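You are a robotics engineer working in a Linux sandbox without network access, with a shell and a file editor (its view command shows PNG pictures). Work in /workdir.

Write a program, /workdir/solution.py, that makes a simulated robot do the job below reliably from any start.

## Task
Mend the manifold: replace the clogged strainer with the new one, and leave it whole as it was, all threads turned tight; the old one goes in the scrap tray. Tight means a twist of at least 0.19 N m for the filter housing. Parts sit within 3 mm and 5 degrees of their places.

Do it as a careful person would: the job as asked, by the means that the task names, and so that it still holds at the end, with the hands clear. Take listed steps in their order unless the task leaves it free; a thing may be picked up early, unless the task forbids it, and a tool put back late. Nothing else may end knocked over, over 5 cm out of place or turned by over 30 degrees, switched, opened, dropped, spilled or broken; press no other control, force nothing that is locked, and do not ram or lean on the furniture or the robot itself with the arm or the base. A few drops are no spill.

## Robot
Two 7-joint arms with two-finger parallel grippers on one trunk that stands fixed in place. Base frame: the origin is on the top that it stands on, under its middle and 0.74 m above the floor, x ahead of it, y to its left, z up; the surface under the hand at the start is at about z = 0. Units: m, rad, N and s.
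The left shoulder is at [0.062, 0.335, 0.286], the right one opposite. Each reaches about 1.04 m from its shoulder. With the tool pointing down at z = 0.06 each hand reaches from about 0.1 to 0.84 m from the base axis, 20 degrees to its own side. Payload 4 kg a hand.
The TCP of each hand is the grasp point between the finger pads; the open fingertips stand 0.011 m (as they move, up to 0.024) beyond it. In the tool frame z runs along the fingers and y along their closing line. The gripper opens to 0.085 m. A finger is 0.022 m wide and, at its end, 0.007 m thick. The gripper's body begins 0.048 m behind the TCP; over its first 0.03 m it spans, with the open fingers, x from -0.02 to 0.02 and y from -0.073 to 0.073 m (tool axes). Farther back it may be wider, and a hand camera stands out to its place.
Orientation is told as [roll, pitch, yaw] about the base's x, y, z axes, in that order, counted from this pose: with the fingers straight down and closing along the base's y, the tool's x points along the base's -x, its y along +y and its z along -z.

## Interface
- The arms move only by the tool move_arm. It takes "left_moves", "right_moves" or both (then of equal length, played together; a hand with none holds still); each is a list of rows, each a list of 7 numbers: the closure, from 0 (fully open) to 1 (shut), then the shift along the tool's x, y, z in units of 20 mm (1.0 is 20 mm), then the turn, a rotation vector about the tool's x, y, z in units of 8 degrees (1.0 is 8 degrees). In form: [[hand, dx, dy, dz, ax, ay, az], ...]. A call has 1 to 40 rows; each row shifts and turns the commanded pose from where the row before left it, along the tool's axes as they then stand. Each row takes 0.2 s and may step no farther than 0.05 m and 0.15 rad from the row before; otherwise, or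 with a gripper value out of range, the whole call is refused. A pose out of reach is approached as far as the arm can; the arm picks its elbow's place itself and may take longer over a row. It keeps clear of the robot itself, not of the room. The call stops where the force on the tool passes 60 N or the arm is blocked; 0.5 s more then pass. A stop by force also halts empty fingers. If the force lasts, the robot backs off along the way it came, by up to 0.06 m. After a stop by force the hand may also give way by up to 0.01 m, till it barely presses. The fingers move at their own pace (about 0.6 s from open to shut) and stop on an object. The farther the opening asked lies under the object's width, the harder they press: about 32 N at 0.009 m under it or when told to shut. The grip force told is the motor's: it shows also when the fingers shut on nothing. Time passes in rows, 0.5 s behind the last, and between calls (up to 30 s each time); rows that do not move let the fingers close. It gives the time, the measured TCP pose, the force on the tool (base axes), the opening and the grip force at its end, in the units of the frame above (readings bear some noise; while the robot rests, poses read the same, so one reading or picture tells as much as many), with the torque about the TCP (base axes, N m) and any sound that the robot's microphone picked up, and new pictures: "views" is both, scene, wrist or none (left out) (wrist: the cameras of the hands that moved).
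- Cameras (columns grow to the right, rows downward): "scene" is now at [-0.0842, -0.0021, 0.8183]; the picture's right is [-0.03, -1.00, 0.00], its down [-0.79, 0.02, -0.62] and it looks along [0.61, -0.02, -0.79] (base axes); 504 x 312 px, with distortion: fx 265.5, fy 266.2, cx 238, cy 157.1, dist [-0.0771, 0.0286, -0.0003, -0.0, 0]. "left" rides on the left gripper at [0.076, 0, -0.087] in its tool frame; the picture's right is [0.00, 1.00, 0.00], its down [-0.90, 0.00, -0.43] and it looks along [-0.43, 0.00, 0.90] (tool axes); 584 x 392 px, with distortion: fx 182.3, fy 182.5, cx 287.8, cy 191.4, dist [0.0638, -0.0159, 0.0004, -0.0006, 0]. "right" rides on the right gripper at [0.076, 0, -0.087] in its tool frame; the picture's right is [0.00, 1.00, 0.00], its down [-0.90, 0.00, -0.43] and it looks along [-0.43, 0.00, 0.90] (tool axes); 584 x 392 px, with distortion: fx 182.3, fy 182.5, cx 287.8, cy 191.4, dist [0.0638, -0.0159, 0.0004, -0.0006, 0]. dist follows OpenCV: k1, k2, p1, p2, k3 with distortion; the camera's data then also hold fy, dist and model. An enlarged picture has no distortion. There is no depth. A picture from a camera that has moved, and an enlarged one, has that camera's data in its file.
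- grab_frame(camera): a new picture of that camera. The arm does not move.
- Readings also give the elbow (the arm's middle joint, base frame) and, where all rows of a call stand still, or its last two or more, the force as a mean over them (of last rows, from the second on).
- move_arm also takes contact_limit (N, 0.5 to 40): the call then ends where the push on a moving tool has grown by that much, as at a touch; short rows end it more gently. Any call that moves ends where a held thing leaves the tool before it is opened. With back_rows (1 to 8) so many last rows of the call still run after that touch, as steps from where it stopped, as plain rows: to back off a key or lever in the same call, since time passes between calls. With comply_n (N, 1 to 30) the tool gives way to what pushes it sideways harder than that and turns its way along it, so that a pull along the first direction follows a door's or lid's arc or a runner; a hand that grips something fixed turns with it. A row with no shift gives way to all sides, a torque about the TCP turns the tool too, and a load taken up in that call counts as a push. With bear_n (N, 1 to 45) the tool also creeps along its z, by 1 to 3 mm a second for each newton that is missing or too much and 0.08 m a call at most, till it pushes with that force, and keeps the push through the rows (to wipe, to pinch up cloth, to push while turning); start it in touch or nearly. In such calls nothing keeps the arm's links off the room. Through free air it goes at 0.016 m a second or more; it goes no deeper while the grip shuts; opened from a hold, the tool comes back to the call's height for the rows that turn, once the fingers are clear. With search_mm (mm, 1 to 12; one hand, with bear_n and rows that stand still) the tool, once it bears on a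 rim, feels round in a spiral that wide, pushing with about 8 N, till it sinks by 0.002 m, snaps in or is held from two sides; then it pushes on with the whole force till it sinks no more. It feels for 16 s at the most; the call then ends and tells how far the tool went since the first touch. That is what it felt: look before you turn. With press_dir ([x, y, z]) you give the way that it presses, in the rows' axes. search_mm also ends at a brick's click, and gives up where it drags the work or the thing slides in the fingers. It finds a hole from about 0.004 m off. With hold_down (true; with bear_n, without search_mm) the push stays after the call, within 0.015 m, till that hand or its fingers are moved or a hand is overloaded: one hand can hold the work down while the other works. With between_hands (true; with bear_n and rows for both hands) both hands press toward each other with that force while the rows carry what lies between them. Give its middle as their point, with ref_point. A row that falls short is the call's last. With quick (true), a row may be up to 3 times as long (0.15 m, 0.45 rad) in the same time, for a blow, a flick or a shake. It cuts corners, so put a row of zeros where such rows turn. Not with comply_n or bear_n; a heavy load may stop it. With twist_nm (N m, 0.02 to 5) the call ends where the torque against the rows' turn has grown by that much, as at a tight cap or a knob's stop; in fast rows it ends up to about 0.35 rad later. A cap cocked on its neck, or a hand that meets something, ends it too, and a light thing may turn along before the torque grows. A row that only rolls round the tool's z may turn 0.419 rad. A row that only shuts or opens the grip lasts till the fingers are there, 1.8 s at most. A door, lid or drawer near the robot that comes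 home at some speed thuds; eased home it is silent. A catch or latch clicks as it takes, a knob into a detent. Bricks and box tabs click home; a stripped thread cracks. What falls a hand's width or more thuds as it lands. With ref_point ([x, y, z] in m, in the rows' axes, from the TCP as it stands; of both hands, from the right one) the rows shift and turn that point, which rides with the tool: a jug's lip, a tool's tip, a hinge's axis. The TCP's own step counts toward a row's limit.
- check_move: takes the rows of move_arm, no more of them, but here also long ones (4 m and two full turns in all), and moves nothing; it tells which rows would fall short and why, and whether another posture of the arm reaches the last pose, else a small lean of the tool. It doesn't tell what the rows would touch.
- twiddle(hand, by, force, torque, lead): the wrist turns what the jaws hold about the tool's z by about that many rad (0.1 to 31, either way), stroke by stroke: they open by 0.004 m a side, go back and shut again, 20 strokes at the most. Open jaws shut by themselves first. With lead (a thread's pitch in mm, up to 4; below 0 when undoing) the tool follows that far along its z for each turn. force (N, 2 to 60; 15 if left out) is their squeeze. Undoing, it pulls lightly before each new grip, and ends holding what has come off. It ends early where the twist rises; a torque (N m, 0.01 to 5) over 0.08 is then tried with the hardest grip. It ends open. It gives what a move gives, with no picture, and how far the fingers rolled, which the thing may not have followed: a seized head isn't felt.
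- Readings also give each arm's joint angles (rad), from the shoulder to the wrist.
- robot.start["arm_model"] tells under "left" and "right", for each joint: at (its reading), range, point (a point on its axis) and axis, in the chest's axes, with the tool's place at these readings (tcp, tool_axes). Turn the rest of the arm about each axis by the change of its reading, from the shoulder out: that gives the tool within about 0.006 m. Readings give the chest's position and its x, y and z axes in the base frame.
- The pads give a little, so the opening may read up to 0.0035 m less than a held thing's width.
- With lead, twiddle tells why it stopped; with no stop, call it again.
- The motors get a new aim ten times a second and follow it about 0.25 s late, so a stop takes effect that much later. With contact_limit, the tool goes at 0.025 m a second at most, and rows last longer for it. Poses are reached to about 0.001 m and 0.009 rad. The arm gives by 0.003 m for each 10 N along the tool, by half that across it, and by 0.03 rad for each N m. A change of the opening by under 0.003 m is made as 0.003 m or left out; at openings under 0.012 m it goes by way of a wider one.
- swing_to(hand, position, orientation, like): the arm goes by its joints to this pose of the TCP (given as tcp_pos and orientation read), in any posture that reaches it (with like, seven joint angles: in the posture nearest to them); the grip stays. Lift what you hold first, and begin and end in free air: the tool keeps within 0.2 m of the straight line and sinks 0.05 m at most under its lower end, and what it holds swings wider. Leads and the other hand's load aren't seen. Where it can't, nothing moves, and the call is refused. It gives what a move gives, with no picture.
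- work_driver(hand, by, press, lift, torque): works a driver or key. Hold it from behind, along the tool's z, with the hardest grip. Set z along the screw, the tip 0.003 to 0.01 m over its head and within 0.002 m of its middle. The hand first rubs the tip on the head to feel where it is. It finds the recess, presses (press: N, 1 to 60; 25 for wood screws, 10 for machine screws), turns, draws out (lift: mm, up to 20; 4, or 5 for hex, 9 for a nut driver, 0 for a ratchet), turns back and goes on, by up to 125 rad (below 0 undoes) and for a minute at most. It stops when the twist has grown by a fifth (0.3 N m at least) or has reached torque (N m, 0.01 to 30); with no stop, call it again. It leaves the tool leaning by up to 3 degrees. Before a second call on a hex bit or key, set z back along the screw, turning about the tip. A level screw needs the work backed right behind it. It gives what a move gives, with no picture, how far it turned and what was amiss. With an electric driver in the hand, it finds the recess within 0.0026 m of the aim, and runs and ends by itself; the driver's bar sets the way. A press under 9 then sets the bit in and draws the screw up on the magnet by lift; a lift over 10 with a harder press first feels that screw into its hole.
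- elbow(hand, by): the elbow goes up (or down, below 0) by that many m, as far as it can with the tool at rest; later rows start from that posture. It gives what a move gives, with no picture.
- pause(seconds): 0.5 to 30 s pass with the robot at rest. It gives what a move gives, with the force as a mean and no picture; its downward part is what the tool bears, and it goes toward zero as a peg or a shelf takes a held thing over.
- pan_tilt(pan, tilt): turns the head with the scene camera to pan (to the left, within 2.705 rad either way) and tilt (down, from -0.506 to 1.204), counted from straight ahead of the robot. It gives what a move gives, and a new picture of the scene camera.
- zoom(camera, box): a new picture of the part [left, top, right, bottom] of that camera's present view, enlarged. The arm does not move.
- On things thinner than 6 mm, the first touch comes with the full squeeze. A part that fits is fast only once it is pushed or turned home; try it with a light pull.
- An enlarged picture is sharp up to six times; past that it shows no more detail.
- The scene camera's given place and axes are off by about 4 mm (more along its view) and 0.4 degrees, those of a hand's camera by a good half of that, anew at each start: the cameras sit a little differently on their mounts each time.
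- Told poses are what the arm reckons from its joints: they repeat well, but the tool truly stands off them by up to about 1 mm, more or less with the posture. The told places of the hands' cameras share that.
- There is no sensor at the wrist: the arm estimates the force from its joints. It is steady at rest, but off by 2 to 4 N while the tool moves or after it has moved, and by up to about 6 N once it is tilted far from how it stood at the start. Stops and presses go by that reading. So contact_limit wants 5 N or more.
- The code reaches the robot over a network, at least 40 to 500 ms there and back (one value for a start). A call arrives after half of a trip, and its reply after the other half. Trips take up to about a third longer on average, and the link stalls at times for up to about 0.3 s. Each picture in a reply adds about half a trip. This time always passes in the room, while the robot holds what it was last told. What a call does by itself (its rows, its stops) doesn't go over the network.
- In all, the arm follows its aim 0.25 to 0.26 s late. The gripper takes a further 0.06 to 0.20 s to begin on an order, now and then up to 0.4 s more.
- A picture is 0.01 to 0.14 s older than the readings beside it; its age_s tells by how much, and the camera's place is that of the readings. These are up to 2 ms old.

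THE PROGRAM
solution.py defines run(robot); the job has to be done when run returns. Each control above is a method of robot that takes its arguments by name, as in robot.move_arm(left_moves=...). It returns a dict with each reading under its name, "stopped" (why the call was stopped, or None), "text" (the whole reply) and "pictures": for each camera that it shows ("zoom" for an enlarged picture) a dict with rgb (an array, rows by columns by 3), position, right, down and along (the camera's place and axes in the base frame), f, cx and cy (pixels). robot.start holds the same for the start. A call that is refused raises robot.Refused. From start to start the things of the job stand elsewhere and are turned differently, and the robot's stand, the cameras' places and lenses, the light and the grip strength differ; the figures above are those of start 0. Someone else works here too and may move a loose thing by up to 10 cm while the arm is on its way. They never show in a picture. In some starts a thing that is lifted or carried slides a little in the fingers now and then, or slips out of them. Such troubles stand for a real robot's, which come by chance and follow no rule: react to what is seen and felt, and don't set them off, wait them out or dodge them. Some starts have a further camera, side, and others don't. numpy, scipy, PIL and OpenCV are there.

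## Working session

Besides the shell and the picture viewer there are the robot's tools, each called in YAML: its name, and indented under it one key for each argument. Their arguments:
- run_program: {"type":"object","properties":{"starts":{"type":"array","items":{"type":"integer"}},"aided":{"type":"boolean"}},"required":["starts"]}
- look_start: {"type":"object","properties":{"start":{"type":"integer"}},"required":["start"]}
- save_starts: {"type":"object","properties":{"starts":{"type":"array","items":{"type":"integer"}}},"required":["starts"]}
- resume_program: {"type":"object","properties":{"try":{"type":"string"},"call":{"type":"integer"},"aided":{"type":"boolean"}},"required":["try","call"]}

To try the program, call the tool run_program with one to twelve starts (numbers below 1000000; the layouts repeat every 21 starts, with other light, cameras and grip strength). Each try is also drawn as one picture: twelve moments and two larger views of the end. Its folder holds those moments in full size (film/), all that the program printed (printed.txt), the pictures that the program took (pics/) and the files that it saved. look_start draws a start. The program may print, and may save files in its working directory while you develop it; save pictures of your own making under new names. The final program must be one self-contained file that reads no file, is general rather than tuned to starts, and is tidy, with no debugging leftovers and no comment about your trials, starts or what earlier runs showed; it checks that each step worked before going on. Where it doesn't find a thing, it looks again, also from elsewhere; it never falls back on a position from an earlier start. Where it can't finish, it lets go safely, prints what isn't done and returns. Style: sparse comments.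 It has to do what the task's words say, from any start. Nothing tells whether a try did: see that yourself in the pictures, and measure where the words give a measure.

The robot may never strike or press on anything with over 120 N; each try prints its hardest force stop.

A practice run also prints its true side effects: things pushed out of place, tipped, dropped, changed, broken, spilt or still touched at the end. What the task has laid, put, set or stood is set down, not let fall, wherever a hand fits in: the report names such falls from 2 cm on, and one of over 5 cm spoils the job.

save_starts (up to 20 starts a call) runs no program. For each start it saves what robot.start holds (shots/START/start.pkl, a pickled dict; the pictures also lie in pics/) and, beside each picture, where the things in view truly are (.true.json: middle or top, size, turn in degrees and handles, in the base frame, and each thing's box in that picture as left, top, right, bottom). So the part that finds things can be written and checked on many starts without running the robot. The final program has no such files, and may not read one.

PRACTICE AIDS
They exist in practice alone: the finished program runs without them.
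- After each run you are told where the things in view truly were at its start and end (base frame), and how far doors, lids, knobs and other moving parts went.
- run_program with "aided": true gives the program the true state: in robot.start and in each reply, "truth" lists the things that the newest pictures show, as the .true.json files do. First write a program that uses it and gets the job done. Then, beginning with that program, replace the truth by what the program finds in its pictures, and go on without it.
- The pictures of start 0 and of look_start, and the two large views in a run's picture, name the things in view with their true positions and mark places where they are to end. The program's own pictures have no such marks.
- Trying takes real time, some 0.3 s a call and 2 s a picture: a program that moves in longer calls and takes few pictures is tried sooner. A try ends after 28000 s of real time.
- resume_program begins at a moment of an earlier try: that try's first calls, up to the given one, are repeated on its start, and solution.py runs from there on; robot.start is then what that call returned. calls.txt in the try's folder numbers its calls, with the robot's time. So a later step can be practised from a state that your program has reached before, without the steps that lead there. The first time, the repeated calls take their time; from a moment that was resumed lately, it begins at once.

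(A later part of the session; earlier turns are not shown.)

run_program:
  starts: [4,5,9,12,13,14,16,18]
  aided: true

```text
start 4: the program ran to its end; ended at 252 s after 172 calls; force stops 0; side effects: manifold worn was dropped, not set down; picture: runs/010_start4/film.png
truly, at the start (base frame, m): new strainer middle [0.515, 0.207, 0.046], turned -92.0 degrees; filter housing middle [0.53, 0.0, 0.114], turned 90.0 degrees; manifold scrap top [0.55, -0.24, 0.022], turned 90.0 degrees; scrap tray middle [0.55, -0.24, 0.033], turned 90.0 degrees; sprayer manifold middle [0.53, 0.0, 0.082], turned 90.0 degrees; sprayer filter board middle [0.49, 0.0, 0.016], turned 90.0 degrees; leaflet middle [0.188, 0.006, 0.133], turned 86.0 degrees
truly, at the end (base frame, m): new strainer middle [0.522, 0.137, 0.031], turned -179.0 degrees; filter retainer middle [0.373, -0.019, 0.026], turned 87.0 degrees; filter housing middle [0.394, -0.104, 0.042], turned 115.0 degrees; clogged strainer middle [0.575, -0.137, 0.031], turned -100.0 degrees; manifold scrap top [0.55, -0.24, 0.022], turned 90.0 degrees; sprayer manifold middle [0.529, 0.0, 0.082], turned 90.0 degrees; sprayer filter board middle [0.49, 0.0, 0.016], turned 90.0 degrees; scrap tray middle [0.55, -0.24, 0.033], turned 90.0 degrees; leaflet middle [0.188, 0.006, 0.133], turned 86.0 degrees
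       filter housing [0.529, 0.0, 0.212] yaw 89.0 tilt 0 [0.163, 0.26]
drop housing [ 0.46583709 -0.07129213]
FELL filter housing [0.394, -0.104, 0.042] 90 115.0
grip retainer t=166.7 right [0.529, 0.0004, 0.1622] [-0.003, -0.005, 0.0] F [-1.5, -0.4, -0.2] T [-0.08, -0.09, 0.18] w 0.0241 gf 30.1 q [0.278, 0.853, -0.71, 1.218, 0.55, 1.257, 2.162] {}
   inhand retainer [  0.   -0.4 -18.2] tilt 0 at [5.290e-01 4.000e-04 1.622e-01]
heard t=169.0 right [0.5294, 0.0004, 0.1806] [0.0, 0.002, 0.0] F [-1.3, -2.2, -0.2] T [0.25, -0.14, -0.16] w 0.0241 gf 29.8 q [0.274, 0.84, -0.723, 1.182, 0.532, 1.304, 2.182] {'heard': 'pop'}
       filter retainer [0.53, 0.0, 0.162] yaw 90.0 tilt 0 [0.154, 0.171]
drop retainer [ 0.45314015 -0.01707997]
FELL filter retainer [0.373, -0.019, 0.026] 0 87.0
grip clogged t=196.7 right [0.5291, -0.0001, 0.1329] [0.003, 0.002, -0.002] F [-1.2, -1.1, 0.6] T [0.08, 0.02, 0.18] w 0.0259 gf 30.1 q [0.272, 0.887, -0.698, 1.257, 0.562, 1.192, 2.152] {}
   inhand clogged [ -0.1   0.1 -24.9] tilt 0 at [ 5.291e-01 -1.000e-04  1.329e-01]
       clogged strainer [0.53, 0.0, 0.18] yaw 90.0 tilt 1 [0.152, 0.208]
drop clogged [ 0.53578268 -0.07517481]
FELL clogged strainer [0.575, -0.137, 0.031] 90 -100.0
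grip new t=230.4 left [0.5155, 0.2065, 0.0711] [-0.002, 0.0, 0.0] F [-0.3, -0.3, 0.1] T [0.22, 0.05, -0.02] w 0.0259 gf 30.2 q [0.159, 0.682, -0.155, 1.733, 0.143, 0.737, 2.756] {}
   inhand new [ -0.5   1.5 -25.1] tilt 0 at [0.5155 0.2065 0.0711]
       new strainer [0.53, 0.001, 0.181] yaw -92.0 tilt 0 [0.153, 0.208]
drop new [0.52505572 0.06823108]
FELL new strainer [0.522, 0.137, 0.031] 90 -179.0

start 5: the program ran to its end; ended at 240 s after 166 calls; force stops 0; side effects: manifold worn was dropped, not set down; picture: runs/010_start5/film.png
truly, at the start (base frame, m): new strainer middle [0.643, 0.199, 0.046], turned 27.0 degrees; filter housing middle [0.53, 0.0, 0.114], turned 90.0 degrees; manifold scrap top [0.55, -0.24, 0.022], turned 90.0 degrees; scrap tray middle [0.55, -0.24, 0.033], turned 90.0 degrees; sprayer manifold middle [0.53, 0.0, 0.082], turned 90.0 degrees; sprayer filter board middle [0.49, 0.0, 0.016], turned 90.0 degrees; leaflet middle [0.177, 0.002, 0.133], turned 90.0 degrees
truly, at the end (base frame, m): new strainer middle [0.632, 0.164, 0.031], turned -174.0 degrees; filter retainer middle [0.465, -0.014, 0.034], turned 90.0 degrees; filter housing middle [0.377, -0.085, 0.042], turned -73.0 degrees; clogged strainer middle [0.558, -0.127, 0.031], turned 5.0 degrees; manifold scrap top [0.55, -0.24, 0.022], turned 90.0 degrees; sprayer manifold middle [0.53, 0.0, 0.082], turned 90.0 degrees; scrap tray middle [0.55, -0.24, 0.033], turned 90.0 degrees; sprayer filter board middle [0.49, 0.0, 0.016], turned 90.0 degrees
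       filter housing [0.53, 0.0, 0.207] yaw -148.0 tilt 0 [0.159, 0.255]
drop housing [ 0.48002011 -0.05553321]
FELL filter housing [0.377, -0.085, 0.042] 90 -73.0
grip retainer t=150.5 right [0.5308, 0.0003, 0.1629] [-0.003, -0.007, 0.0] F [-1.3, 0.3, -0.4] T [0.3, -0.35, 0.1] w 0.024 gf 28.0 q [0.239, 0.887, -0.815, 1.21, 0.635, 1.292, 2.115] {}
   inhand retainer [ -0.8  -0.3 -18.9] tilt 0 at [5.308e-01 3.000e-04 1.629e-01]
heard t=152.9 right [0.5307, -0.0002, 0.1808] [-0.004, 0.002, 0.0] F [-0.5, -2.0, 1.2] T [0.27, -0.18, -0.01] w 0.024 gf 28.0 q [0.239, 0.874, -0.824, 1.173, 0.616, 1.34, 2.135] {'heard': 'pop'}
       filter retainer [0.53, 0.0, 0.161] yaw 90.0 tilt 1 [0.153, 0.17]
drop retainer [ 0.46560997 -0.0143089 ]
FELL filter retainer [0.465, -0.014, 0.034] 0 90.0
grip clogged t=181.0 right [0.5295, 0.0002, 0.1336] [-0.002, -0.002, 0.0] F [-1.0, -0.8, 0.6] T [0.19, -0.15, 0.11] w 0.026 gf 28.1 q [0.232, 0.923, -0.812, 1.25, 0.661, 1.234, 2.093] {}
   inhand clogged [  0.5  -0.2 -25.6] tilt 0 at [5.295e-01 2.000e-04 1.336e-01]
       clogged strainer [0.531, 0.0, 0.18] yaw 90.0 tilt 0 [0.153, 0.208]
drop clogged [ 0.53661457 -0.08598937]
FELL clogged strainer [0.558, -0.127, 0.031] 90 5.0
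grip new t=216.7 left [0.643, 0.1998, 0.0713] [0.002, 0.002, 0.0] F [-2.2, 0.5, 2.0] T [-0.07, -0.16, -0.11] w 0.026 gf 28.0 q [0.031, 0.946, -0.391, 1.21, 0.365, 1.056, 2.688] {}
   inhand new [  0.    0.2 -25.3] tilt 0 at [0.643  0.1998 0.0713]
       new strainer [0.53, 0.001, 0.181] yaw 27.0 tilt 0 [0.153, 0.208]
drop new [0.54320858 0.02326112]
FELL new strainer [0.632, 0.164, 0.031] 90 -174.0

start 9: the program ran to its end; ended at 306 s after 166 calls; force stops 0; side effects: manifold worn was dropped, not set down; picture: runs/010_start9/film.png
truly, at the start (base frame, m): new strainer middle [0.441, 0.106, 0.046], turned -177.0 degrees; filter housing middle [0.53, 0.0, 0.114], turned 90.0 degrees; manifold scrap top [0.55, -0.24, 0.022], turned 90.0 degrees; scrap tray middle [0.55, -0.24, 0.033], turned 90.0 degrees; sprayer manifold middle [0.53, 0.0, 0.082], turned 90.0 degrees; leaflet middle [0.198, 0.046, 0.133], turned 90.0 degrees; sprayer filter board middle [0.49, 0.0, 0.016], turned 90.0 degrees
truly, at the end (base frame, m): new strainer middle [0.5, 0.136, 0.031], turned 179.0 degrees; filter retainer middle [0.421, -0.008, 0.03], turned 90.0 degrees; filter housing middle [0.441, -0.099, 0.066], turned -138.0 degrees; clogged strainer middle [0.559, -0.157, 0.031], turned 78.0 degrees; manifold scrap top [0.55, -0.24, 0.022], turned 90.0 degrees; sprayer manifold middle [0.53, 0.0, 0.082], turned 90.0 degrees; sprayer filter board middle [0.49, 0.0, 0.016], turned 90.0 degrees; scrap tray middle [0.55, -0.24, 0.033], turned 90.0 degrees; leaflet middle [0.198, 0.046, 0.133], turned 90.0 degrees
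       filter housing [0.529, 0.0, 0.21] yaw -149.0 tilt 0 [0.162, 0.258]
drop housing [ 0.44126809 -0.09859101]
FELL filter housing [0.441, -0.099, 0.066] 0 -138.0
grip retainer t=184.2 right [0.5304, 0.0, 0.1621] [-0.005, 0.0, 0.0] F [0.2, 0.7, 0.5] T [-0.09, -0.01, -0.03] w 0.0241 gf 24.8 q [0.25, 0.883, -0.787, 1.203, 0.609, 1.292, 2.133] {}
   inhand retainer [ -0.4   0.  -18.1] tilt 0 at [0.5304 0.     0.1621]
heard t=188.0 right [0.5294, 0.0002, 0.1796] [-0.003, -0.002, 0.0] F [-0.3, -0.3, -3.0] T [0.06, -0.14, -0.07] w 0.0241 gf 24.4 q [0.25, 0.862, -0.796, 1.183, 0.597, 1.323, 2.142] {'heard': 'pop'}
       filter retainer [0.529, 0.001, 0.161] yaw 90.0 tilt 0 [0.152, 0.169]
drop retainer [ 0.49423821 -0.00794706]
FELL filter retainer [0.421, -0.008, 0.03] 90 90.0
grip clogged t=227.8 right [0.5293, -0.0002, 0.1327] [0.002, 0.005, 0.007] F [-0.3, -0.6, -0.1] T [0.11, -0.12, 0.02] w 0.0259 gf 24.8 q [0.237, 0.92, -0.794, 1.246, 0.641, 1.23, 2.114] {}
   inhand clogged [  0.7   0.2 -24.7] tilt 0 at [ 5.293e-01 -2.000e-04  1.327e-01]
       clogged strainer [0.53, 0.0, 0.18] yaw 90.0 tilt 0 [0.153, 0.208]
drop clogged [ 0.5357288  -0.07447444]
FELL clogged strainer [0.559, -0.157, 0.031] 90 78.0
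grip new t=275.9 left [0.4411, 0.1054, 0.0717] [0.0, -0.002, 0.0] F [-1.6, -0.1, 2.3] T [0.05, -0.32, -0.02] w 0.0259 gf 24.5 q [0.365, 0.644, -0.243, 1.838, 0.232, 0.686, 2.402] {}
   inhand new [  0.9  -0.4 -25.7] tilt 0 at [0.4411 0.1054 0.0717]
       new strainer [0.53, 0.0, 0.181] yaw -176.0 tilt 0 [0.153, 0.208]
drop new [0.50553278 0.02914073]
FELL new strainer [0.5, 0.136, 0.031] 90 179.0

start 12: the program ran to its end; ended at 296 s after 166 calls; force stops 0; side effects: manifold worn was dropped, not set down; picture: runs/010_start12/film.png
truly, at the start (base frame, m): new strainer middle [0.649, 0.138, 0.046], turned -123.0 degrees; filter housing middle [0.53, 0.0, 0.114], turned 90.0 degrees; manifold scrap top [0.55, -0.24, 0.022], turned 90.0 degrees; leaflet middle [0.182, 0.019, 0.133], turned 87.0 degrees; scrap tray middle [0.55, -0.24, 0.033], turned 90.0 degrees; sprayer manifold middle [0.53, 0.0, 0.082], turned 90.0 degrees; sprayer filter board middle [0.49, 0.0, 0.016], turned 90.0 degrees
truly, at the end (base frame, m): new strainer middle [0.62, 0.063, 0.031], turned -90.0 degrees; filter retainer middle [0.437, -0.02, 0.03], turned 92.0 degrees; filter housing middle [0.452, -0.088, 0.066], turned -140.0 degrees; clogged strainer middle [0.538, -0.125, 0.031], turned -180.0 degrees; manifold scrap top [0.55, -0.24, 0.022], turned 90.0 degrees; sprayer manifold middle [0.53, 0.0, 0.082], turned 90.0 degrees; sprayer filter board middle [0.49, 0.0, 0.016], turned 90.0 degrees; scrap tray middle [0.55, -0.24, 0.033], turned 90.0 degrees
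       filter housing [0.531, 0.0, 0.21] yaw -150.0 tilt 0 [0.162, 0.258]
drop housing [ 0.45151624 -0.08720418]
FELL filter housing [0.452, -0.088, 0.066] 0 -140.0
grip retainer t=178.0 right [0.5299, 0.0002, 0.1623] [0.004, 0.0, 0.0] F [-1.2, -0.8, 2.1] T [0.06, -0.14, -0.01] w 0.024 gf 39.9 q [0.202, 0.92, -0.904, 1.21, 0.698, 1.319, 2.079] {}
   inhand retainer [  0.1  -0.2 -18.3] tilt 0 at [5.299e-01 2.000e-04 1.623e-01]
heard t=181.6 right [0.5301, 0.0004, 0.1806] [-0.003, 0.0, 0.0] F [-0.8, -1.3, -1.1] T [0.24, -0.07, 0.02] w 0.024 gf 39.8 q [0.211, 0.901, -0.908, 1.175, 0.686, 1.367, 2.093] {'heard': 'pop'}
       filter retainer [0.53, 0.0, 0.161] yaw 90.0 tilt 0 [0.153, 0.17]
drop retainer [ 0.45400794 -0.01688712]
FELL filter retainer [0.437, -0.02, 0.03] 90 92.0
grip clogged t=219.1 right [0.5298, 0.0003, 0.1328] [0.0, 0.0, -0.004] F [-0.3, -0.9, 1.7] T [-0.02, 0.12, 0.02] w 0.0261 gf 39.5 q [0.208, 0.949, -0.878, 1.248, 0.717, 1.258, 2.056] {}
   inhand clogged [  0.2  -0.3 -24.8] tilt 0 at [5.298e-01 3.000e-04 1.328e-01]
       clogged strainer [0.53, 0.0, 0.18] yaw 103.0 tilt 0 [0.153, 0.208]
drop clogged [ 0.53674843 -0.08772955]
FELL clogged strainer [0.538, -0.125, 0.031] 90 180.0
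grip new t=265.5 left [0.649, 0.1378, 0.0715] [0.0, 0.003, -0.003] F [1.3, -1.1, -0.5] T [0.04, 0.28, -0.03] w 0.0261 gf 39.7 q [0.26, 0.96, -0.117, 1.103, 0.106, 1.087, 2.768] {}
   inhand new [  0.    0.2 -25.5] tilt 0 at [0.649  0.1378 0.0715]
       new strainer [0.53, 0.0, 0.179] yaw -123.0 tilt 1 [0.152, 0.207]
drop new [0.58414809 0.06279358]
FELL new strainer [0.62, 0.063, 0.031] 90 -90.0

start 13: the program ran to its end; ended at 258 s after 172 calls; force stops 0; side effects: manifold worn was dropped, not set down; picture: runs/010_start13/film.png
truly, at the start (base frame, m): new strainer middle [0.498, 0.24, 0.046], turned 132.0 degrees; filter housing middle [0.53, 0.0, 0.114], turned 90.0 degrees; manifold scrap top [0.55, -0.24, 0.022], turned 90.0 degrees; scrap tray middle [0.55, -0.24, 0.033], turned 90.0 degrees; sprayer manifold middle [0.53, 0.0, 0.082], turned 90.0 degrees; sprayer filter board middle [0.49, 0.0, 0.016], turned 90.0 degrees; leaflet middle [0.164, 0.05, 0.133], turned 90.0 degrees
truly, at the end (base frame, m): new strainer middle [0.477, 0.14, 0.031], turned -139.0 degrees; filter retainer middle [0.484, -0.038, 0.038], turned 132.0 degrees; filter housing middle [0.36, -0.115, 0.042], turned 98.0 degrees; clogged strainer middle [0.538, -0.133, 0.031], turned -180.0 degrees; manifold scrap top [0.55, -0.24, 0.022], turned 90.0 degrees; sprayer manifold middle [0.53, 0.0, 0.082], turned 90.0 degrees; sprayer filter board middle [0.49, 0.0, 0.016], turned 90.0 degrees; scrap tray middle [0.55, -0.24, 0.033], turned 90.0 degrees; leaflet middle [0.164, 0.05, 0.133], turned 90.0 degrees; waste trap board middle [0.445, 0.0, -0.177], turned 90.0 degrees
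       filter housing [0.531, -0.001, 0.211] yaw 91.0 tilt 2 [0.162, 0.26]
drop housing [ 0.44008061 -0.09991043]
FELL filter housing [0.36, -0.115, 0.042] 90 98.0
grip retainer t=169.8 right [0.5303, 0.0003, 0.1622] [0.0, -0.002, 0.0] F [-0.1, -1.0, 1.0] T [-0.13, -0.08, 0.06] w 0.0239 gf 26.5 q [0.208, 0.918, -0.897, 1.208, 0.696, 1.319, 2.079] {}
   inhand retainer [ -0.3  -0.3 -18.2] tilt 0 at [5.303e-01 3.000e-04 1.622e-01]
heard t=172.3 right [0.5302, 0.0009, 0.1795] [0.002, -0.002, 0.0] F [-0.2, -0.8, -1.9] T [0.07, 0.05, 0.02] w 0.0239 gf 26.7 q [0.211, 0.899, -0.904, 1.182, 0.682, 1.354, 2.091] {'heard': 'pop'}
       filter retainer [0.53, 0.001, 0.161] yaw 90.0 tilt 0 [0.153, 0.169]
drop retainer [ 0.51287895 -0.00380468]
FELL filter retainer [0.484, -0.038, 0.038] 90 132.0
grip clogged t=199.8 right [0.5293, 0.0006, 0.1325] [0.0, 0.0, 0.0] F [1.4, 1.7, 0.4] T [-0.27, 0.26, -0.23] w 0.026 gf 26.8 q [0.211, 0.946, -0.873, 1.25, 0.712, 1.255, 2.061] {}
   inhand clogged [  0.7  -0.6 -24.5] tilt 0 at [0.5293 0.0006 0.1325]
       clogged strainer [0.53, 0.0, 0.181] yaw 90.0 tilt 0 [0.153, 0.208]
drop clogged [ 0.53681642 -0.0886134 ]
FELL clogged strainer [0.538, -0.133, 0.031] 90 -179.0
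grip new t=235.1 left [0.4974, 0.2403, 0.0703] [-0.005, 0.004, -0.004] F [-0.3, -2.5, -0.2] T [0.29, -0.04, -0.05] w 0.0253 gf 26.7 q [-0.154, 0.712, -0.531, 1.812, 0.494, 0.756, 2.506] {}
   inhand new [  0.6  -1.3 -24.3] tilt 0 at [0.4974 0.2403 0.0703]
       new strainer [0.53, -0.001, 0.182] yaw 133.0 tilt 0 [0.154, 0.209]
drop new [0.51905546 0.08208401]
FELL new strainer [0.477, 0.14, 0.031] 90 -139.0

start 14: the program ran to its end; ended at 282 s after 172 calls; force stops 0; side effects: manifold worn was dropped, not set down; picture: runs/010_start14/film.png
truly, at the start (base frame, m): new strainer middle [0.526, 0.133, 0.046], turned -174.0 degrees; filter housing middle [0.53, 0.0, 0.114], turned 90.0 degrees; manifold scrap top [0.55, -0.24, 0.022], turned 90.0 degrees; leaflet middle [0.176, -0.045, 0.133], turned 91.0 degrees; sprayer manifold middle [0.53, 0.0, 0.082], turned 90.0 degrees; scrap tray middle [0.55, -0.24, 0.033], turned 90.0 degrees; sprayer filter board middle [0.49, 0.0, 0.016], turned 90.0 degrees
truly, at the end (base frame, m): new strainer middle [0.529, 0.039, 0.094], turned -168.0 degrees; filter retainer middle [0.441, -0.018, 0.026], turned 90.0 degrees; filter housing middle [0.296, 0.072, 0.024], turned 1.0 degrees; clogged strainer middle [0.539, -0.124, 0.046], turned 91.0 degrees; manifold scrap top [0.55, -0.24, 0.022], turned 90.0 degrees; sprayer manifold middle [0.53, 0.0, 0.082], turned 90.0 degrees; sprayer filter board middle [0.49, 0.0, 0.016], turned 90.0 degrees; scrap tray middle [0.55, -0.24, 0.033], turned 90.0 degrees; leaflet middle [0.176, -0.045, 0.133], turned 91.0 degrees
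       filter housing [0.53, 0.0, 0.211] yaw 90.0 tilt 1 [0.163, 0.259]
drop housing [ 0.51402766 -0.01774705]
FELL filter housing [0.296, 0.072, 0.024] 90 1.0
grip retainer t=185.0 right [0.5294, 0.0003, 0.1624] [0.0, -0.002, 0.0] F [0.3, 0.9, 0.6] T [-0.04, -0.03, -0.15] w 0.0241 gf 39.9 q [0.417, 0.78, -0.386, 1.223, 0.29, 1.19, 2.334] {}
   inhand retainer [  0.6  -0.3 -18.4] tilt 0 at [5.294e-01 3.000e-04 1.624e-01]
heard t=187.8 right [0.5292, 0.0005, 0.1798] [-0.004, 0.009, 0.0] F [0.3, 0.3, -0.5] T [-0.08, 0.03, -0.09] w 0.0241 gf 39.8 q [0.417, 0.771, -0.393, 1.18, 0.281, 1.251, 2.342] {'heard': 'pop'}
       filter retainer [0.53, 0.0, 0.161] yaw 90.0 tilt 1 [0.153, 0.169]
drop retainer [ 0.44963312 -0.01785931]
FELL filter retainer [0.441, -0.018, 0.026] 0 90.0
grip clogged t=219.0 right [0.5308, 0.0003, 0.1337] [0.004, -0.003, 0.0] F [-1.0, -0.5, 2.7] T [0.07, -0.09, -0.14] w 0.0261 gf 39.8 q [0.408, 0.815, -0.394, 1.26, 0.316, 1.122, 2.314] {}
   inhand clogged [  0.2  -0.3 -25.7] tilt 0 at [5.308e-01 3.000e-04 1.337e-01]
       clogged strainer [0.53, 0.0, 0.174] yaw 91.0 tilt 1 [0.146, 0.201]
drop clogged [ 0.53954024 -0.12402315]
FELL clogged strainer [0.539, -0.124, 0.046] 0 91.0
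grip new t=257.7 left [0.5258, 0.1326, 0.0717] [-0.002, -0.002, 0.0] F [-1.0, -0.1, 0.7] T [-0.12, -0.12, 0.03] w 0.0257 gf 39.8 q [0.323, 0.733, -0.12, 1.611, 0.112, 0.801, 2.651] {}
   inhand new [  0.2   0.4 -25.7] tilt 0 at [0.5258 0.1326 0.0717]
       new strainer [0.531, 0.0, 0.181] yaw -173.0 tilt 0 [0.153, 0.208]
drop new [0.52884304 0.03846881]
FELL new strainer [0.529, 0.039, 0.094] 0 -168.0

start 16: the program ran to its end; ended at 266 s after 162 calls; force stops 0; side effects: manifold worn on the floor; manifold worn was dropped, not set down; picture: runs/010_start16/film.png
truly, at the start (base frame, m): new strainer middle [0.519, 0.129, 0.046], turned 23.0 degrees; filter housing middle [0.53, 0.0, 0.114], turned 90.0 degrees; manifold scrap top [0.55, -0.24, 0.022], turned 90.0 degrees; sprayer manifold middle [0.53, 0.0, 0.082], turned 90.0 degrees; leaflet middle [0.2, 0.027, 0.133], turned 90.0 degrees; sprayer filter board middle [0.49, 0.0, 0.016], turned 90.0 degrees; scrap tray middle [0.55, -0.24, 0.033], turned 90.0 degrees
truly, at the end (base frame, m): new strainer middle [0.498, 0.171, 0.031], turned 173.0 degrees; filter retainer middle [0.476, -0.012, 0.034], turned 90.0 degrees; filter housing middle [0.421, -0.166, 0.042], turned 159.0 degrees; manifold scrap top [0.55, -0.24, 0.022], turned 90.0 degrees; sprayer manifold middle [0.53, 0.0, 0.082], turned 90.0 degrees; sprayer filter board middle [0.49, 0.0, 0.016], turned 90.0 degrees; scrap tray middle [0.55, -0.24, 0.033], turned 90.0 degrees; leaflet middle [0.2, 0.027, 0.133], turned 90.0 degrees
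       filter housing [0.531, 0.0, 0.208] yaw 90.0 tilt 0 [0.16, 0.256]
drop housing [ 0.51172929 -0.02030079]
FELL filter housing [0.421, -0.166, 0.042] 90 159.0
grip retainer t=179.1 right [0.5301, 0.0002, 0.1622] [-0.002, 0.003, 0.0] F [-0.9, -2.2, 2.3] T [0.15, -0.17, 0.11] w 0.024 gf 29.9 q [0.44, 0.778, -0.34, 1.213, 0.253, 1.194, 2.36] {}
   inhand retainer [ -0.1  -0.2 -18.2] tilt 0 at [5.301e-01 2.000e-04 1.622e-01]
heard t=181.9 right [0.53, 0.0007, 0.1804] [0.0, 0.0, 0.0] F [0.5, -1.5, -2.3] T [0.05, 0.06, -0.01] w 0.024 gf 28.8 q [0.438, 0.759, -0.347, 1.19, 0.25, 1.232, 2.363] {'heard': 'pop'}
       filter retainer [0.531, 0.001, 0.162] yaw 90.0 tilt 0 [0.153, 0.17]
drop retainer [ 0.47552199 -0.01210623]
FELL filter retainer [0.476, -0.012, 0.034] 0 90.0
grip clogged t=212.8 right [0.5303, 0.0003, 0.1326] [-0.001, 0.004, -0.006] F [0.0, -0.7, 0.8] T [-0.1, -0.08, -0.01] w 0.026 gf 29.9 q [0.445, 0.808, -0.325, 1.255, 0.258, 1.122, 2.349] {}
   inhand clogged [ -0.3  -0.3 -24.6] tilt 0 at [5.303e-01 3.000e-04 1.326e-01]
       clogged strainer [0.53, 0.0, 0.181] yaw 90.0 tilt 0 [0.153, 0.209]
drop clogged [ 0.53407065 -0.05291842]
FELL clogged strainer [0.313, -0.255, -0.727] 90 168.0
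grip new t=241.7 left [0.5188, 0.129, 0.0713] [-0.007, 0.0, 0.0] F [-0.3, 1.2, 0.2] T [-0.06, -0.08, -0.32] w 0.0256 gf 30.1 q [0.269, 0.737, -0.223, 1.628, 0.202, 0.798, 2.566] {}
   inhand new [  0.2   0.  -25.3] tilt 0 at [0.5188 0.129  0.0713]
       new strainer [0.531, 0.0, 0.18] yaw 23.0 tilt 0 [0.152, 0.207]
drop new [0.52900178 0.01170644]
FELL new strainer [0.498, 0.171, 0.031] 90 173.0

start 18: the program ran to its end; ended at 242 s after 166 calls; force stops 0; side effects: manifold worn was dropped, not set down; picture: runs/010_start18/film.png
truly, at the start (base frame, m): new strainer middle [0.526, 0.228, 0.046], turned 179.0 degrees; filter housing middle [0.53, 0.0, 0.114], turned 90.0 degrees; manifold scrap top [0.55, -0.24, 0.022], turned 90.0 degrees; scrap tray middle [0.55, -0.24, 0.033], turned 90.0 degrees; sprayer manifold middle [0.53, 0.0, 0.082], turned 90.0 degrees; leaflet middle [0.179, -0.051, 0.133], turned 95.0 degrees; sprayer filter board middle [0.49, 0.0, 0.016], turned 90.0 degrees
truly, at the end (base frame, m): new strainer middle [0.517, 0.131, 0.031], turned -170.0 degrees; filter retainer middle [0.477, -0.011, 0.034], turned 90.0 degrees; filter housing middle [0.38, -0.107, 0.042], turned -64.0 degrees; clogged strainer middle [0.536, -0.141, 0.031], turned -180.0 degrees; manifold scrap top [0.55, -0.24, 0.022], turned 90.0 degrees; sprayer manifold middle [0.53, 0.0, 0.082], turned 90.0 degrees; sprayer filter board middle [0.49, 0.0, 0.016], turned 90.0 degrees; scrap tray middle [0.55, -0.24, 0.033], turned 90.0 degrees; leaflet middle [0.179, -0.051, 0.133], turned 95.0 degrees
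       filter housing [0.531, 0.0, 0.21] yaw -147.0 tilt 0 [0.162, 0.258]
drop housing [ 0.4792921  -0.05634211]
FELL filter housing [0.38, -0.107, 0.042] 90 -64.0
grip retainer t=152.5 right [0.5308, -0.0001, 0.1624] [0.004, 0.0, 0.004] F [-0.6, 0.6, 1.1] T [-0.22, -0.27, -0.11] w 0.0239 gf 39.7 q [0.271, 0.857, -0.716, 1.211, 0.545, 1.258, 2.175] {}
   inhand retainer [ -0.8   0.1 -18.4] tilt 0 at [ 5.308e-01 -1.000e-04  1.624e-01]
heard t=155.1 right [0.5305, 0.0002, 0.1802] [-0.005, 0.002, 0.002] F [-0.9, 0.1, -1.3] T [-0.15, -0.23, -0.19] w 0.0239 gf 40.0 q [0.279, 0.843, -0.719, 1.175, 0.536, 1.311, 2.183] {'heard': 'pop'}
       filter retainer [0.53, 0.0, 0.161] yaw 90.0 tilt 0 [0.153, 0.17]
drop retainer [ 0.47825702 -0.01149844]
FELL filter retainer [0.477, -0.011, 0.034] 0 90.0
grip clogged t=183.1 right [0.5306, -0.0, 0.1333] [0.002, 0.005, -0.004] F [-1.0, 0.8, 2.9] T [-0.5, -0.24, -0.15] w 0.026 gf 39.8 q [0.265, 0.899, -0.719, 1.241, 0.578, 1.21, 2.143] {}
   inhand clogged [ -0.6   0.  -25.3] tilt 0 at [ 0.5306 -0.      0.1333]
       clogged strainer [0.53, 0.0, 0.18] yaw 90.0 tilt 0 [0.153, 0.208]
drop clogged [ 0.53735264 -0.09558427]
FELL clogged strainer [0.536, -0.141, 0.031] 90 -180.0
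grip new t=219.2 left [0.5257, 0.228, 0.0713] [-0.002, 0.0, -0.002] F [-0.5, 1.4, 1.1] T [-0.09, -0.07, 0.0] w 0.026 gf 40.1 q [-0.293, 0.873, -0.855, 1.7, 0.791, 0.948, 2.269] {}
   inhand new [  0.3   0.  -25.3] tilt 0 at [0.5257 0.228  0.0713]
       new strainer [0.531, 0.0, 0.18] yaw 179.0 tilt 0 [0.152, 0.208]
drop new [0.52863811 0.07762772]
FELL new strainer [0.517, 0.131, 0.031] 90 -170.0
```

```bash
cd /workdir/runs/ && for d in 010_*; do echo == $d; sed -e 's/ q \[[^]]*\]//' $d/printed.txt | grep -E "EVENT|FELL|^drop|Error|Refused|gave" | cut -c1-170; done
```

```text
== 010_start12
drop housing [ 0.45151624 -0.08720418]
FELL filter housing [0.452, -0.088, 0.066] 0 -140.0
drop retainer [ 0.45400794 -0.01688712]
FELL filter retainer [0.437, -0.02, 0.03] 90 92.0
drop clogged [ 0.53674843 -0.08772955]
FELL clogged strainer [0.538, -0.125, 0.031] 90 180.0
drop new [0.58414809 0.06279358]
FELL new strainer [0.62, 0.063, 0.031] 90 -90.0
== 010_start13
drop housing [ 0.44008061 -0.09991043]
FELL filter housing [0.36, -0.115, 0.042] 90 98.0
drop retainer [ 0.51287895 -0.00380468]
FELL filter retainer [0.484, -0.038, 0.038] 90 132.0
drop clogged [ 0.53681642 -0.0886134 ]
FELL clogged strainer [0.538, -0.133, 0.031] 90 -179.0
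drop new [0.51905546 0.08208401]
FELL new strainer [0.477, 0.14, 0.031] 90 -139.0
== 010_start14
drop housing [ 0.51402766 -0.01774705]
FELL filter housing [0.296, 0.072, 0.024] 90 1.0
drop retainer [ 0.44963312 -0.01785931]
FELL filter retainer [0.441, -0.018, 0.026] 0 90.0
drop clogged [ 0.53954024 -0.12402315]
FELL clogged strainer [0.539, -0.124, 0.046] 0 91.0
drop new [0.52884304 0.03846881]
FELL new strainer [0.529, 0.039, 0.094] 0 -168.0
== 010_start16
drop housing [ 0.51172929 -0.02030079]
FELL filter housing [0.421, -0.166, 0.042] 90 159.0
drop retainer [ 0.47552199 -0.01210623]
FELL filter retainer [0.476, -0.012, 0.034] 0 90.0
drop clogged [ 0.53407065 -0.05291842]
FELL clogged strainer [0.313, -0.255, -0.727] 90 168.0
drop new [0.52900178 0.01170644]
FELL new strainer [0.498, 0.171, 0.031] 90 173.0
== 010_start18
drop housing [ 0.4792921  -0.05634211]
FELL filter housing [0.38, -0.107, 0.042] 90 -64.0
drop retainer [ 0.47825702 -0.01149844]
FELL filter retainer [0.477, -0.011, 0.034] 0 90.0
drop clogged [ 0.53735264 -0.09558427]
FELL clogged strainer [0.536, -0.141, 0.031] 90 -180.0
drop new [0.52863811 0.07762772]
FELL new strainer [0.517, 0.131, 0.031] 90 -170.0
== 010_start4
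drop housing [ 0.46583709 -0.07129213]
FELL filter housing [0.394, -0.104, 0.042] 90 115.0
drop retainer [ 0.45314015 -0.01707997]
FELL filter retainer [0.373, -0.019, 0.026] 0 87.0
drop clogged [ 0.53578268 -0.07517481]
FELL clogged strainer [0.575, -0.137, 0.031] 90 -100.0
drop new [0.52505572 0.06823108]
FELL new strainer [0.522, 0.137, 0.031] 90 -179.0
== 010_start5
drop housing [ 0.48002011 -0.05553321]
FELL filter housing [0.377, -0.085, 0.042] 90 -73.0
drop retainer [ 0.46560997 -0.0143089 ]
FELL filter retainer [0.465, -0.014, 0.034] 0 90.0
drop clogged [ 0.53661457 -0.08598937]
FELL clogged strainer [0.558, -0.127, 0.031] 90 5.0
drop new [0.54320858 0.02326112]
FELL new strainer [0.632, 0.164, 0.031] 90 -174.0
== 010_start9
drop housing [ 0.44126809 -0.09859101]
FELL filter housing [0.441, -0.099, 0.066] 0 -138.0
drop retainer [ 0.49423821 -0.00794706]
FELL filter retainer [0.421, -0.008, 0.03] 90 90.0
drop clogged [ 0.5357288  -0.07447444]
FELL clogged strainer [0.559, -0.157, 0.031] 90 78.0
drop new [0.50553278 0.02914073]
FELL new strainer [0.5, 0.136, 0.031] 90 179.0
```

```bash
cd /workdir && ls && ls dev runs && cat dev/lib1.py
```

```text
dev
m0.png
m1.png
pics
runs
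shots
solution.py
start0
dev:
aided1.py
aided2.py
colstat.py
data1.py
lib0.py
lib1.py
mont.py

runs:
002_start0
003_start0
004_start0
005_start0
006_start0
007_start0
008_start0
008_start1
008_start2
008_start3
009_start2
010_start12
010_start13
010_start14
010_start16
010_start18
010_start4
010_start5
010_start9
import numpy as np, cv2, pickle
from scipy.spatial.transform import Rotation as Rot
R0 = np.diag([-1.0, 1.0, -1.0])
def rot(rpy): return Rot.from_euler('xyz', rpy).as_matrix() @ R0
def wrap(a): return (a+np.pi)%(2*np.pi)-np.pi
MID = {'left':2.4,'right':-2.4}
class Bot:
    def __init__(s, robot):
        s.r = robot; s.last = dict(robot.start); s.last2 = robot.start; s.grip = {'left':0.0,'right':0.0}; s.n=0
    def call(s, name, **kw):
        s.last2 = getattr(s.r, name)(**kw)
        if 'left_tcp_pos' in s.last2 or 'right_tcp_pos' in s.last2:
            s.last.update(s.last2)
        return s.last2
    def pose(s, h):
        return np.array(s.last[h+'_tcp_pos']), rot(s.last[h+'_orientation'])
    def yaw(s,h):
        y = s.last[h+'_orientation'][2]; q = s.last[h+'_joint angles'][6]
        g = MID[h]-q if h=='left' else MID[h]+q
        return g+wrap(y-g)
    def rows(s, h, p, yaw, step=0.03, turn=0.12, grip=None, rp=(0,0)):
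        p0, Ra = s.pose(h)
        e0 = np.array([*s.last[h+'_orientation'][:2], s.yaw(h)])
        e1 = np.array([*rp, e0[2] if yaw is None else yaw])
        p = p0 if p is None else np.array(p,float)
        n = max(1, int(np.ceil(max(np.linalg.norm(p-p0)/step, np.linalg.norm(e1-e0)/turn))))
        g = s.grip[h] if grip is None else grip
        s.grip[h] = g
        out = []
        for i in range(n):
            Ri = rot(e0+(e1-e0)*i/n); Rj = rot(e0+(e1-e0)*(i+1)/n)
            d = Ri.T @ (p-p0)/n
            out.append([g, *(d/0.02), *(Rot.from_matrix(Ri.T@Rj).as_rotvec()/np.radians(8))])
        return [[float(x) for x in r] for r in out]
    def go(s, h, p=None, yaw=None, step=0.03, turn=0.13, grip=None, rp=(0,0), rest=2, **kw):
        rows = s.rows(h, p, yaw, step, turn, grip, rp)
        rows += [[s.grip[h],0,0,0,0,0,0]]*rest
        for i in range(0, len(rows), 40):
            r = s.call('move_arm', **{h+'_moves': rows[i:i+40]}, **kw)
            if r['stopped']: print('STOP', r['stopped']); break
        return r
    def jaws(s,h,g):
        s.grip[h]=g
        return s.call('move_arm', **{h+'_moves':[[g,0,0,0,0,0,0]]})
    def show(s, h, tag=''):
        L = s.last
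        print(tag, 't=%.1f'%L['time'], h, L[h+'_tcp_pos'], L[h+'_orientation'], 'F', L[h+'_ft_force'], 'T', L[h+'_wrist_torque'], 'w', L[h+'_gripper_width'], 'gf', L[h+'_gripper_force'], 'q', L[h+'_joint angles'], {k:v for k,v in s.last2.items() if not k.startswith(('left_','right_','chest','head','stopped in')) and 'allow' not in k and k not in('text','time','truth','pictures','arm_model') and v is not None})
    def save(s, name, pic):
        cv2.imwrite(name+'.png', pic['rgb'][:,:,::-1])
        pickle.dump({'pic':pic,'truth':s.last2.get('truth'),'state':{k:v for k,v in s.last.items() if k!='pictures'}}, open(name+'.pkl','wb'))
    def frame(s, cam, name):
        p = s.call('grab_frame', camera=cam)['pictures'][cam]; s.save(name, p); return p
    def zoom(s, cam, box, name):
        p = s.call('zoom', camera=cam, box=[int(b) for b in box])['pictures']['zoom']; s.save(name, p); return p
def project(c, P):
    P = np.atleast_2d(P) - c['position']
    x = P@c['right']/(P@c['along']); y = P@c['down']/(P@c['along'])
    if c.get('dist') is not None:
        k1,k2,p1,p2,k3 = c['dist']; r2=x*x+y*y; k=1+k1*r2+k2*r2**2+k3*r2**3
        x,y = x*k+2*p1*x*y+p2*(r2+2*x*x), y*k+p1*(r2+2*y*y)+2*p2*x*y
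    return np.c_[c['cx']+c['f']*x, c['cy']+c.get('fy',c['f'])*y]
def truth(b, *keys):
    for t in b.last2.get('truth',[]):
        if any(k in t['name'] for k in keys): print('      ', t['name'], t.get('centre'), 'yaw', t['yaw'], 'tilt', t.get('tilt'), t.get('foot_top_z'))
def zoomat(b, cam, P, w, name):
    p = b.call('grab_frame', camera=cam)['pictures'][cam]
    uv = project(p,[P])[0]
    H,W = p['rgb'].shape[:2]
    uv = np.clip(uv,[w,w*.67],[W-w,H-w*.67])
    return b.zoom(cam,[uv[0]-w,uv[1]-w*.67,uv[0]+w,uv[1]+w*.67],name)
```

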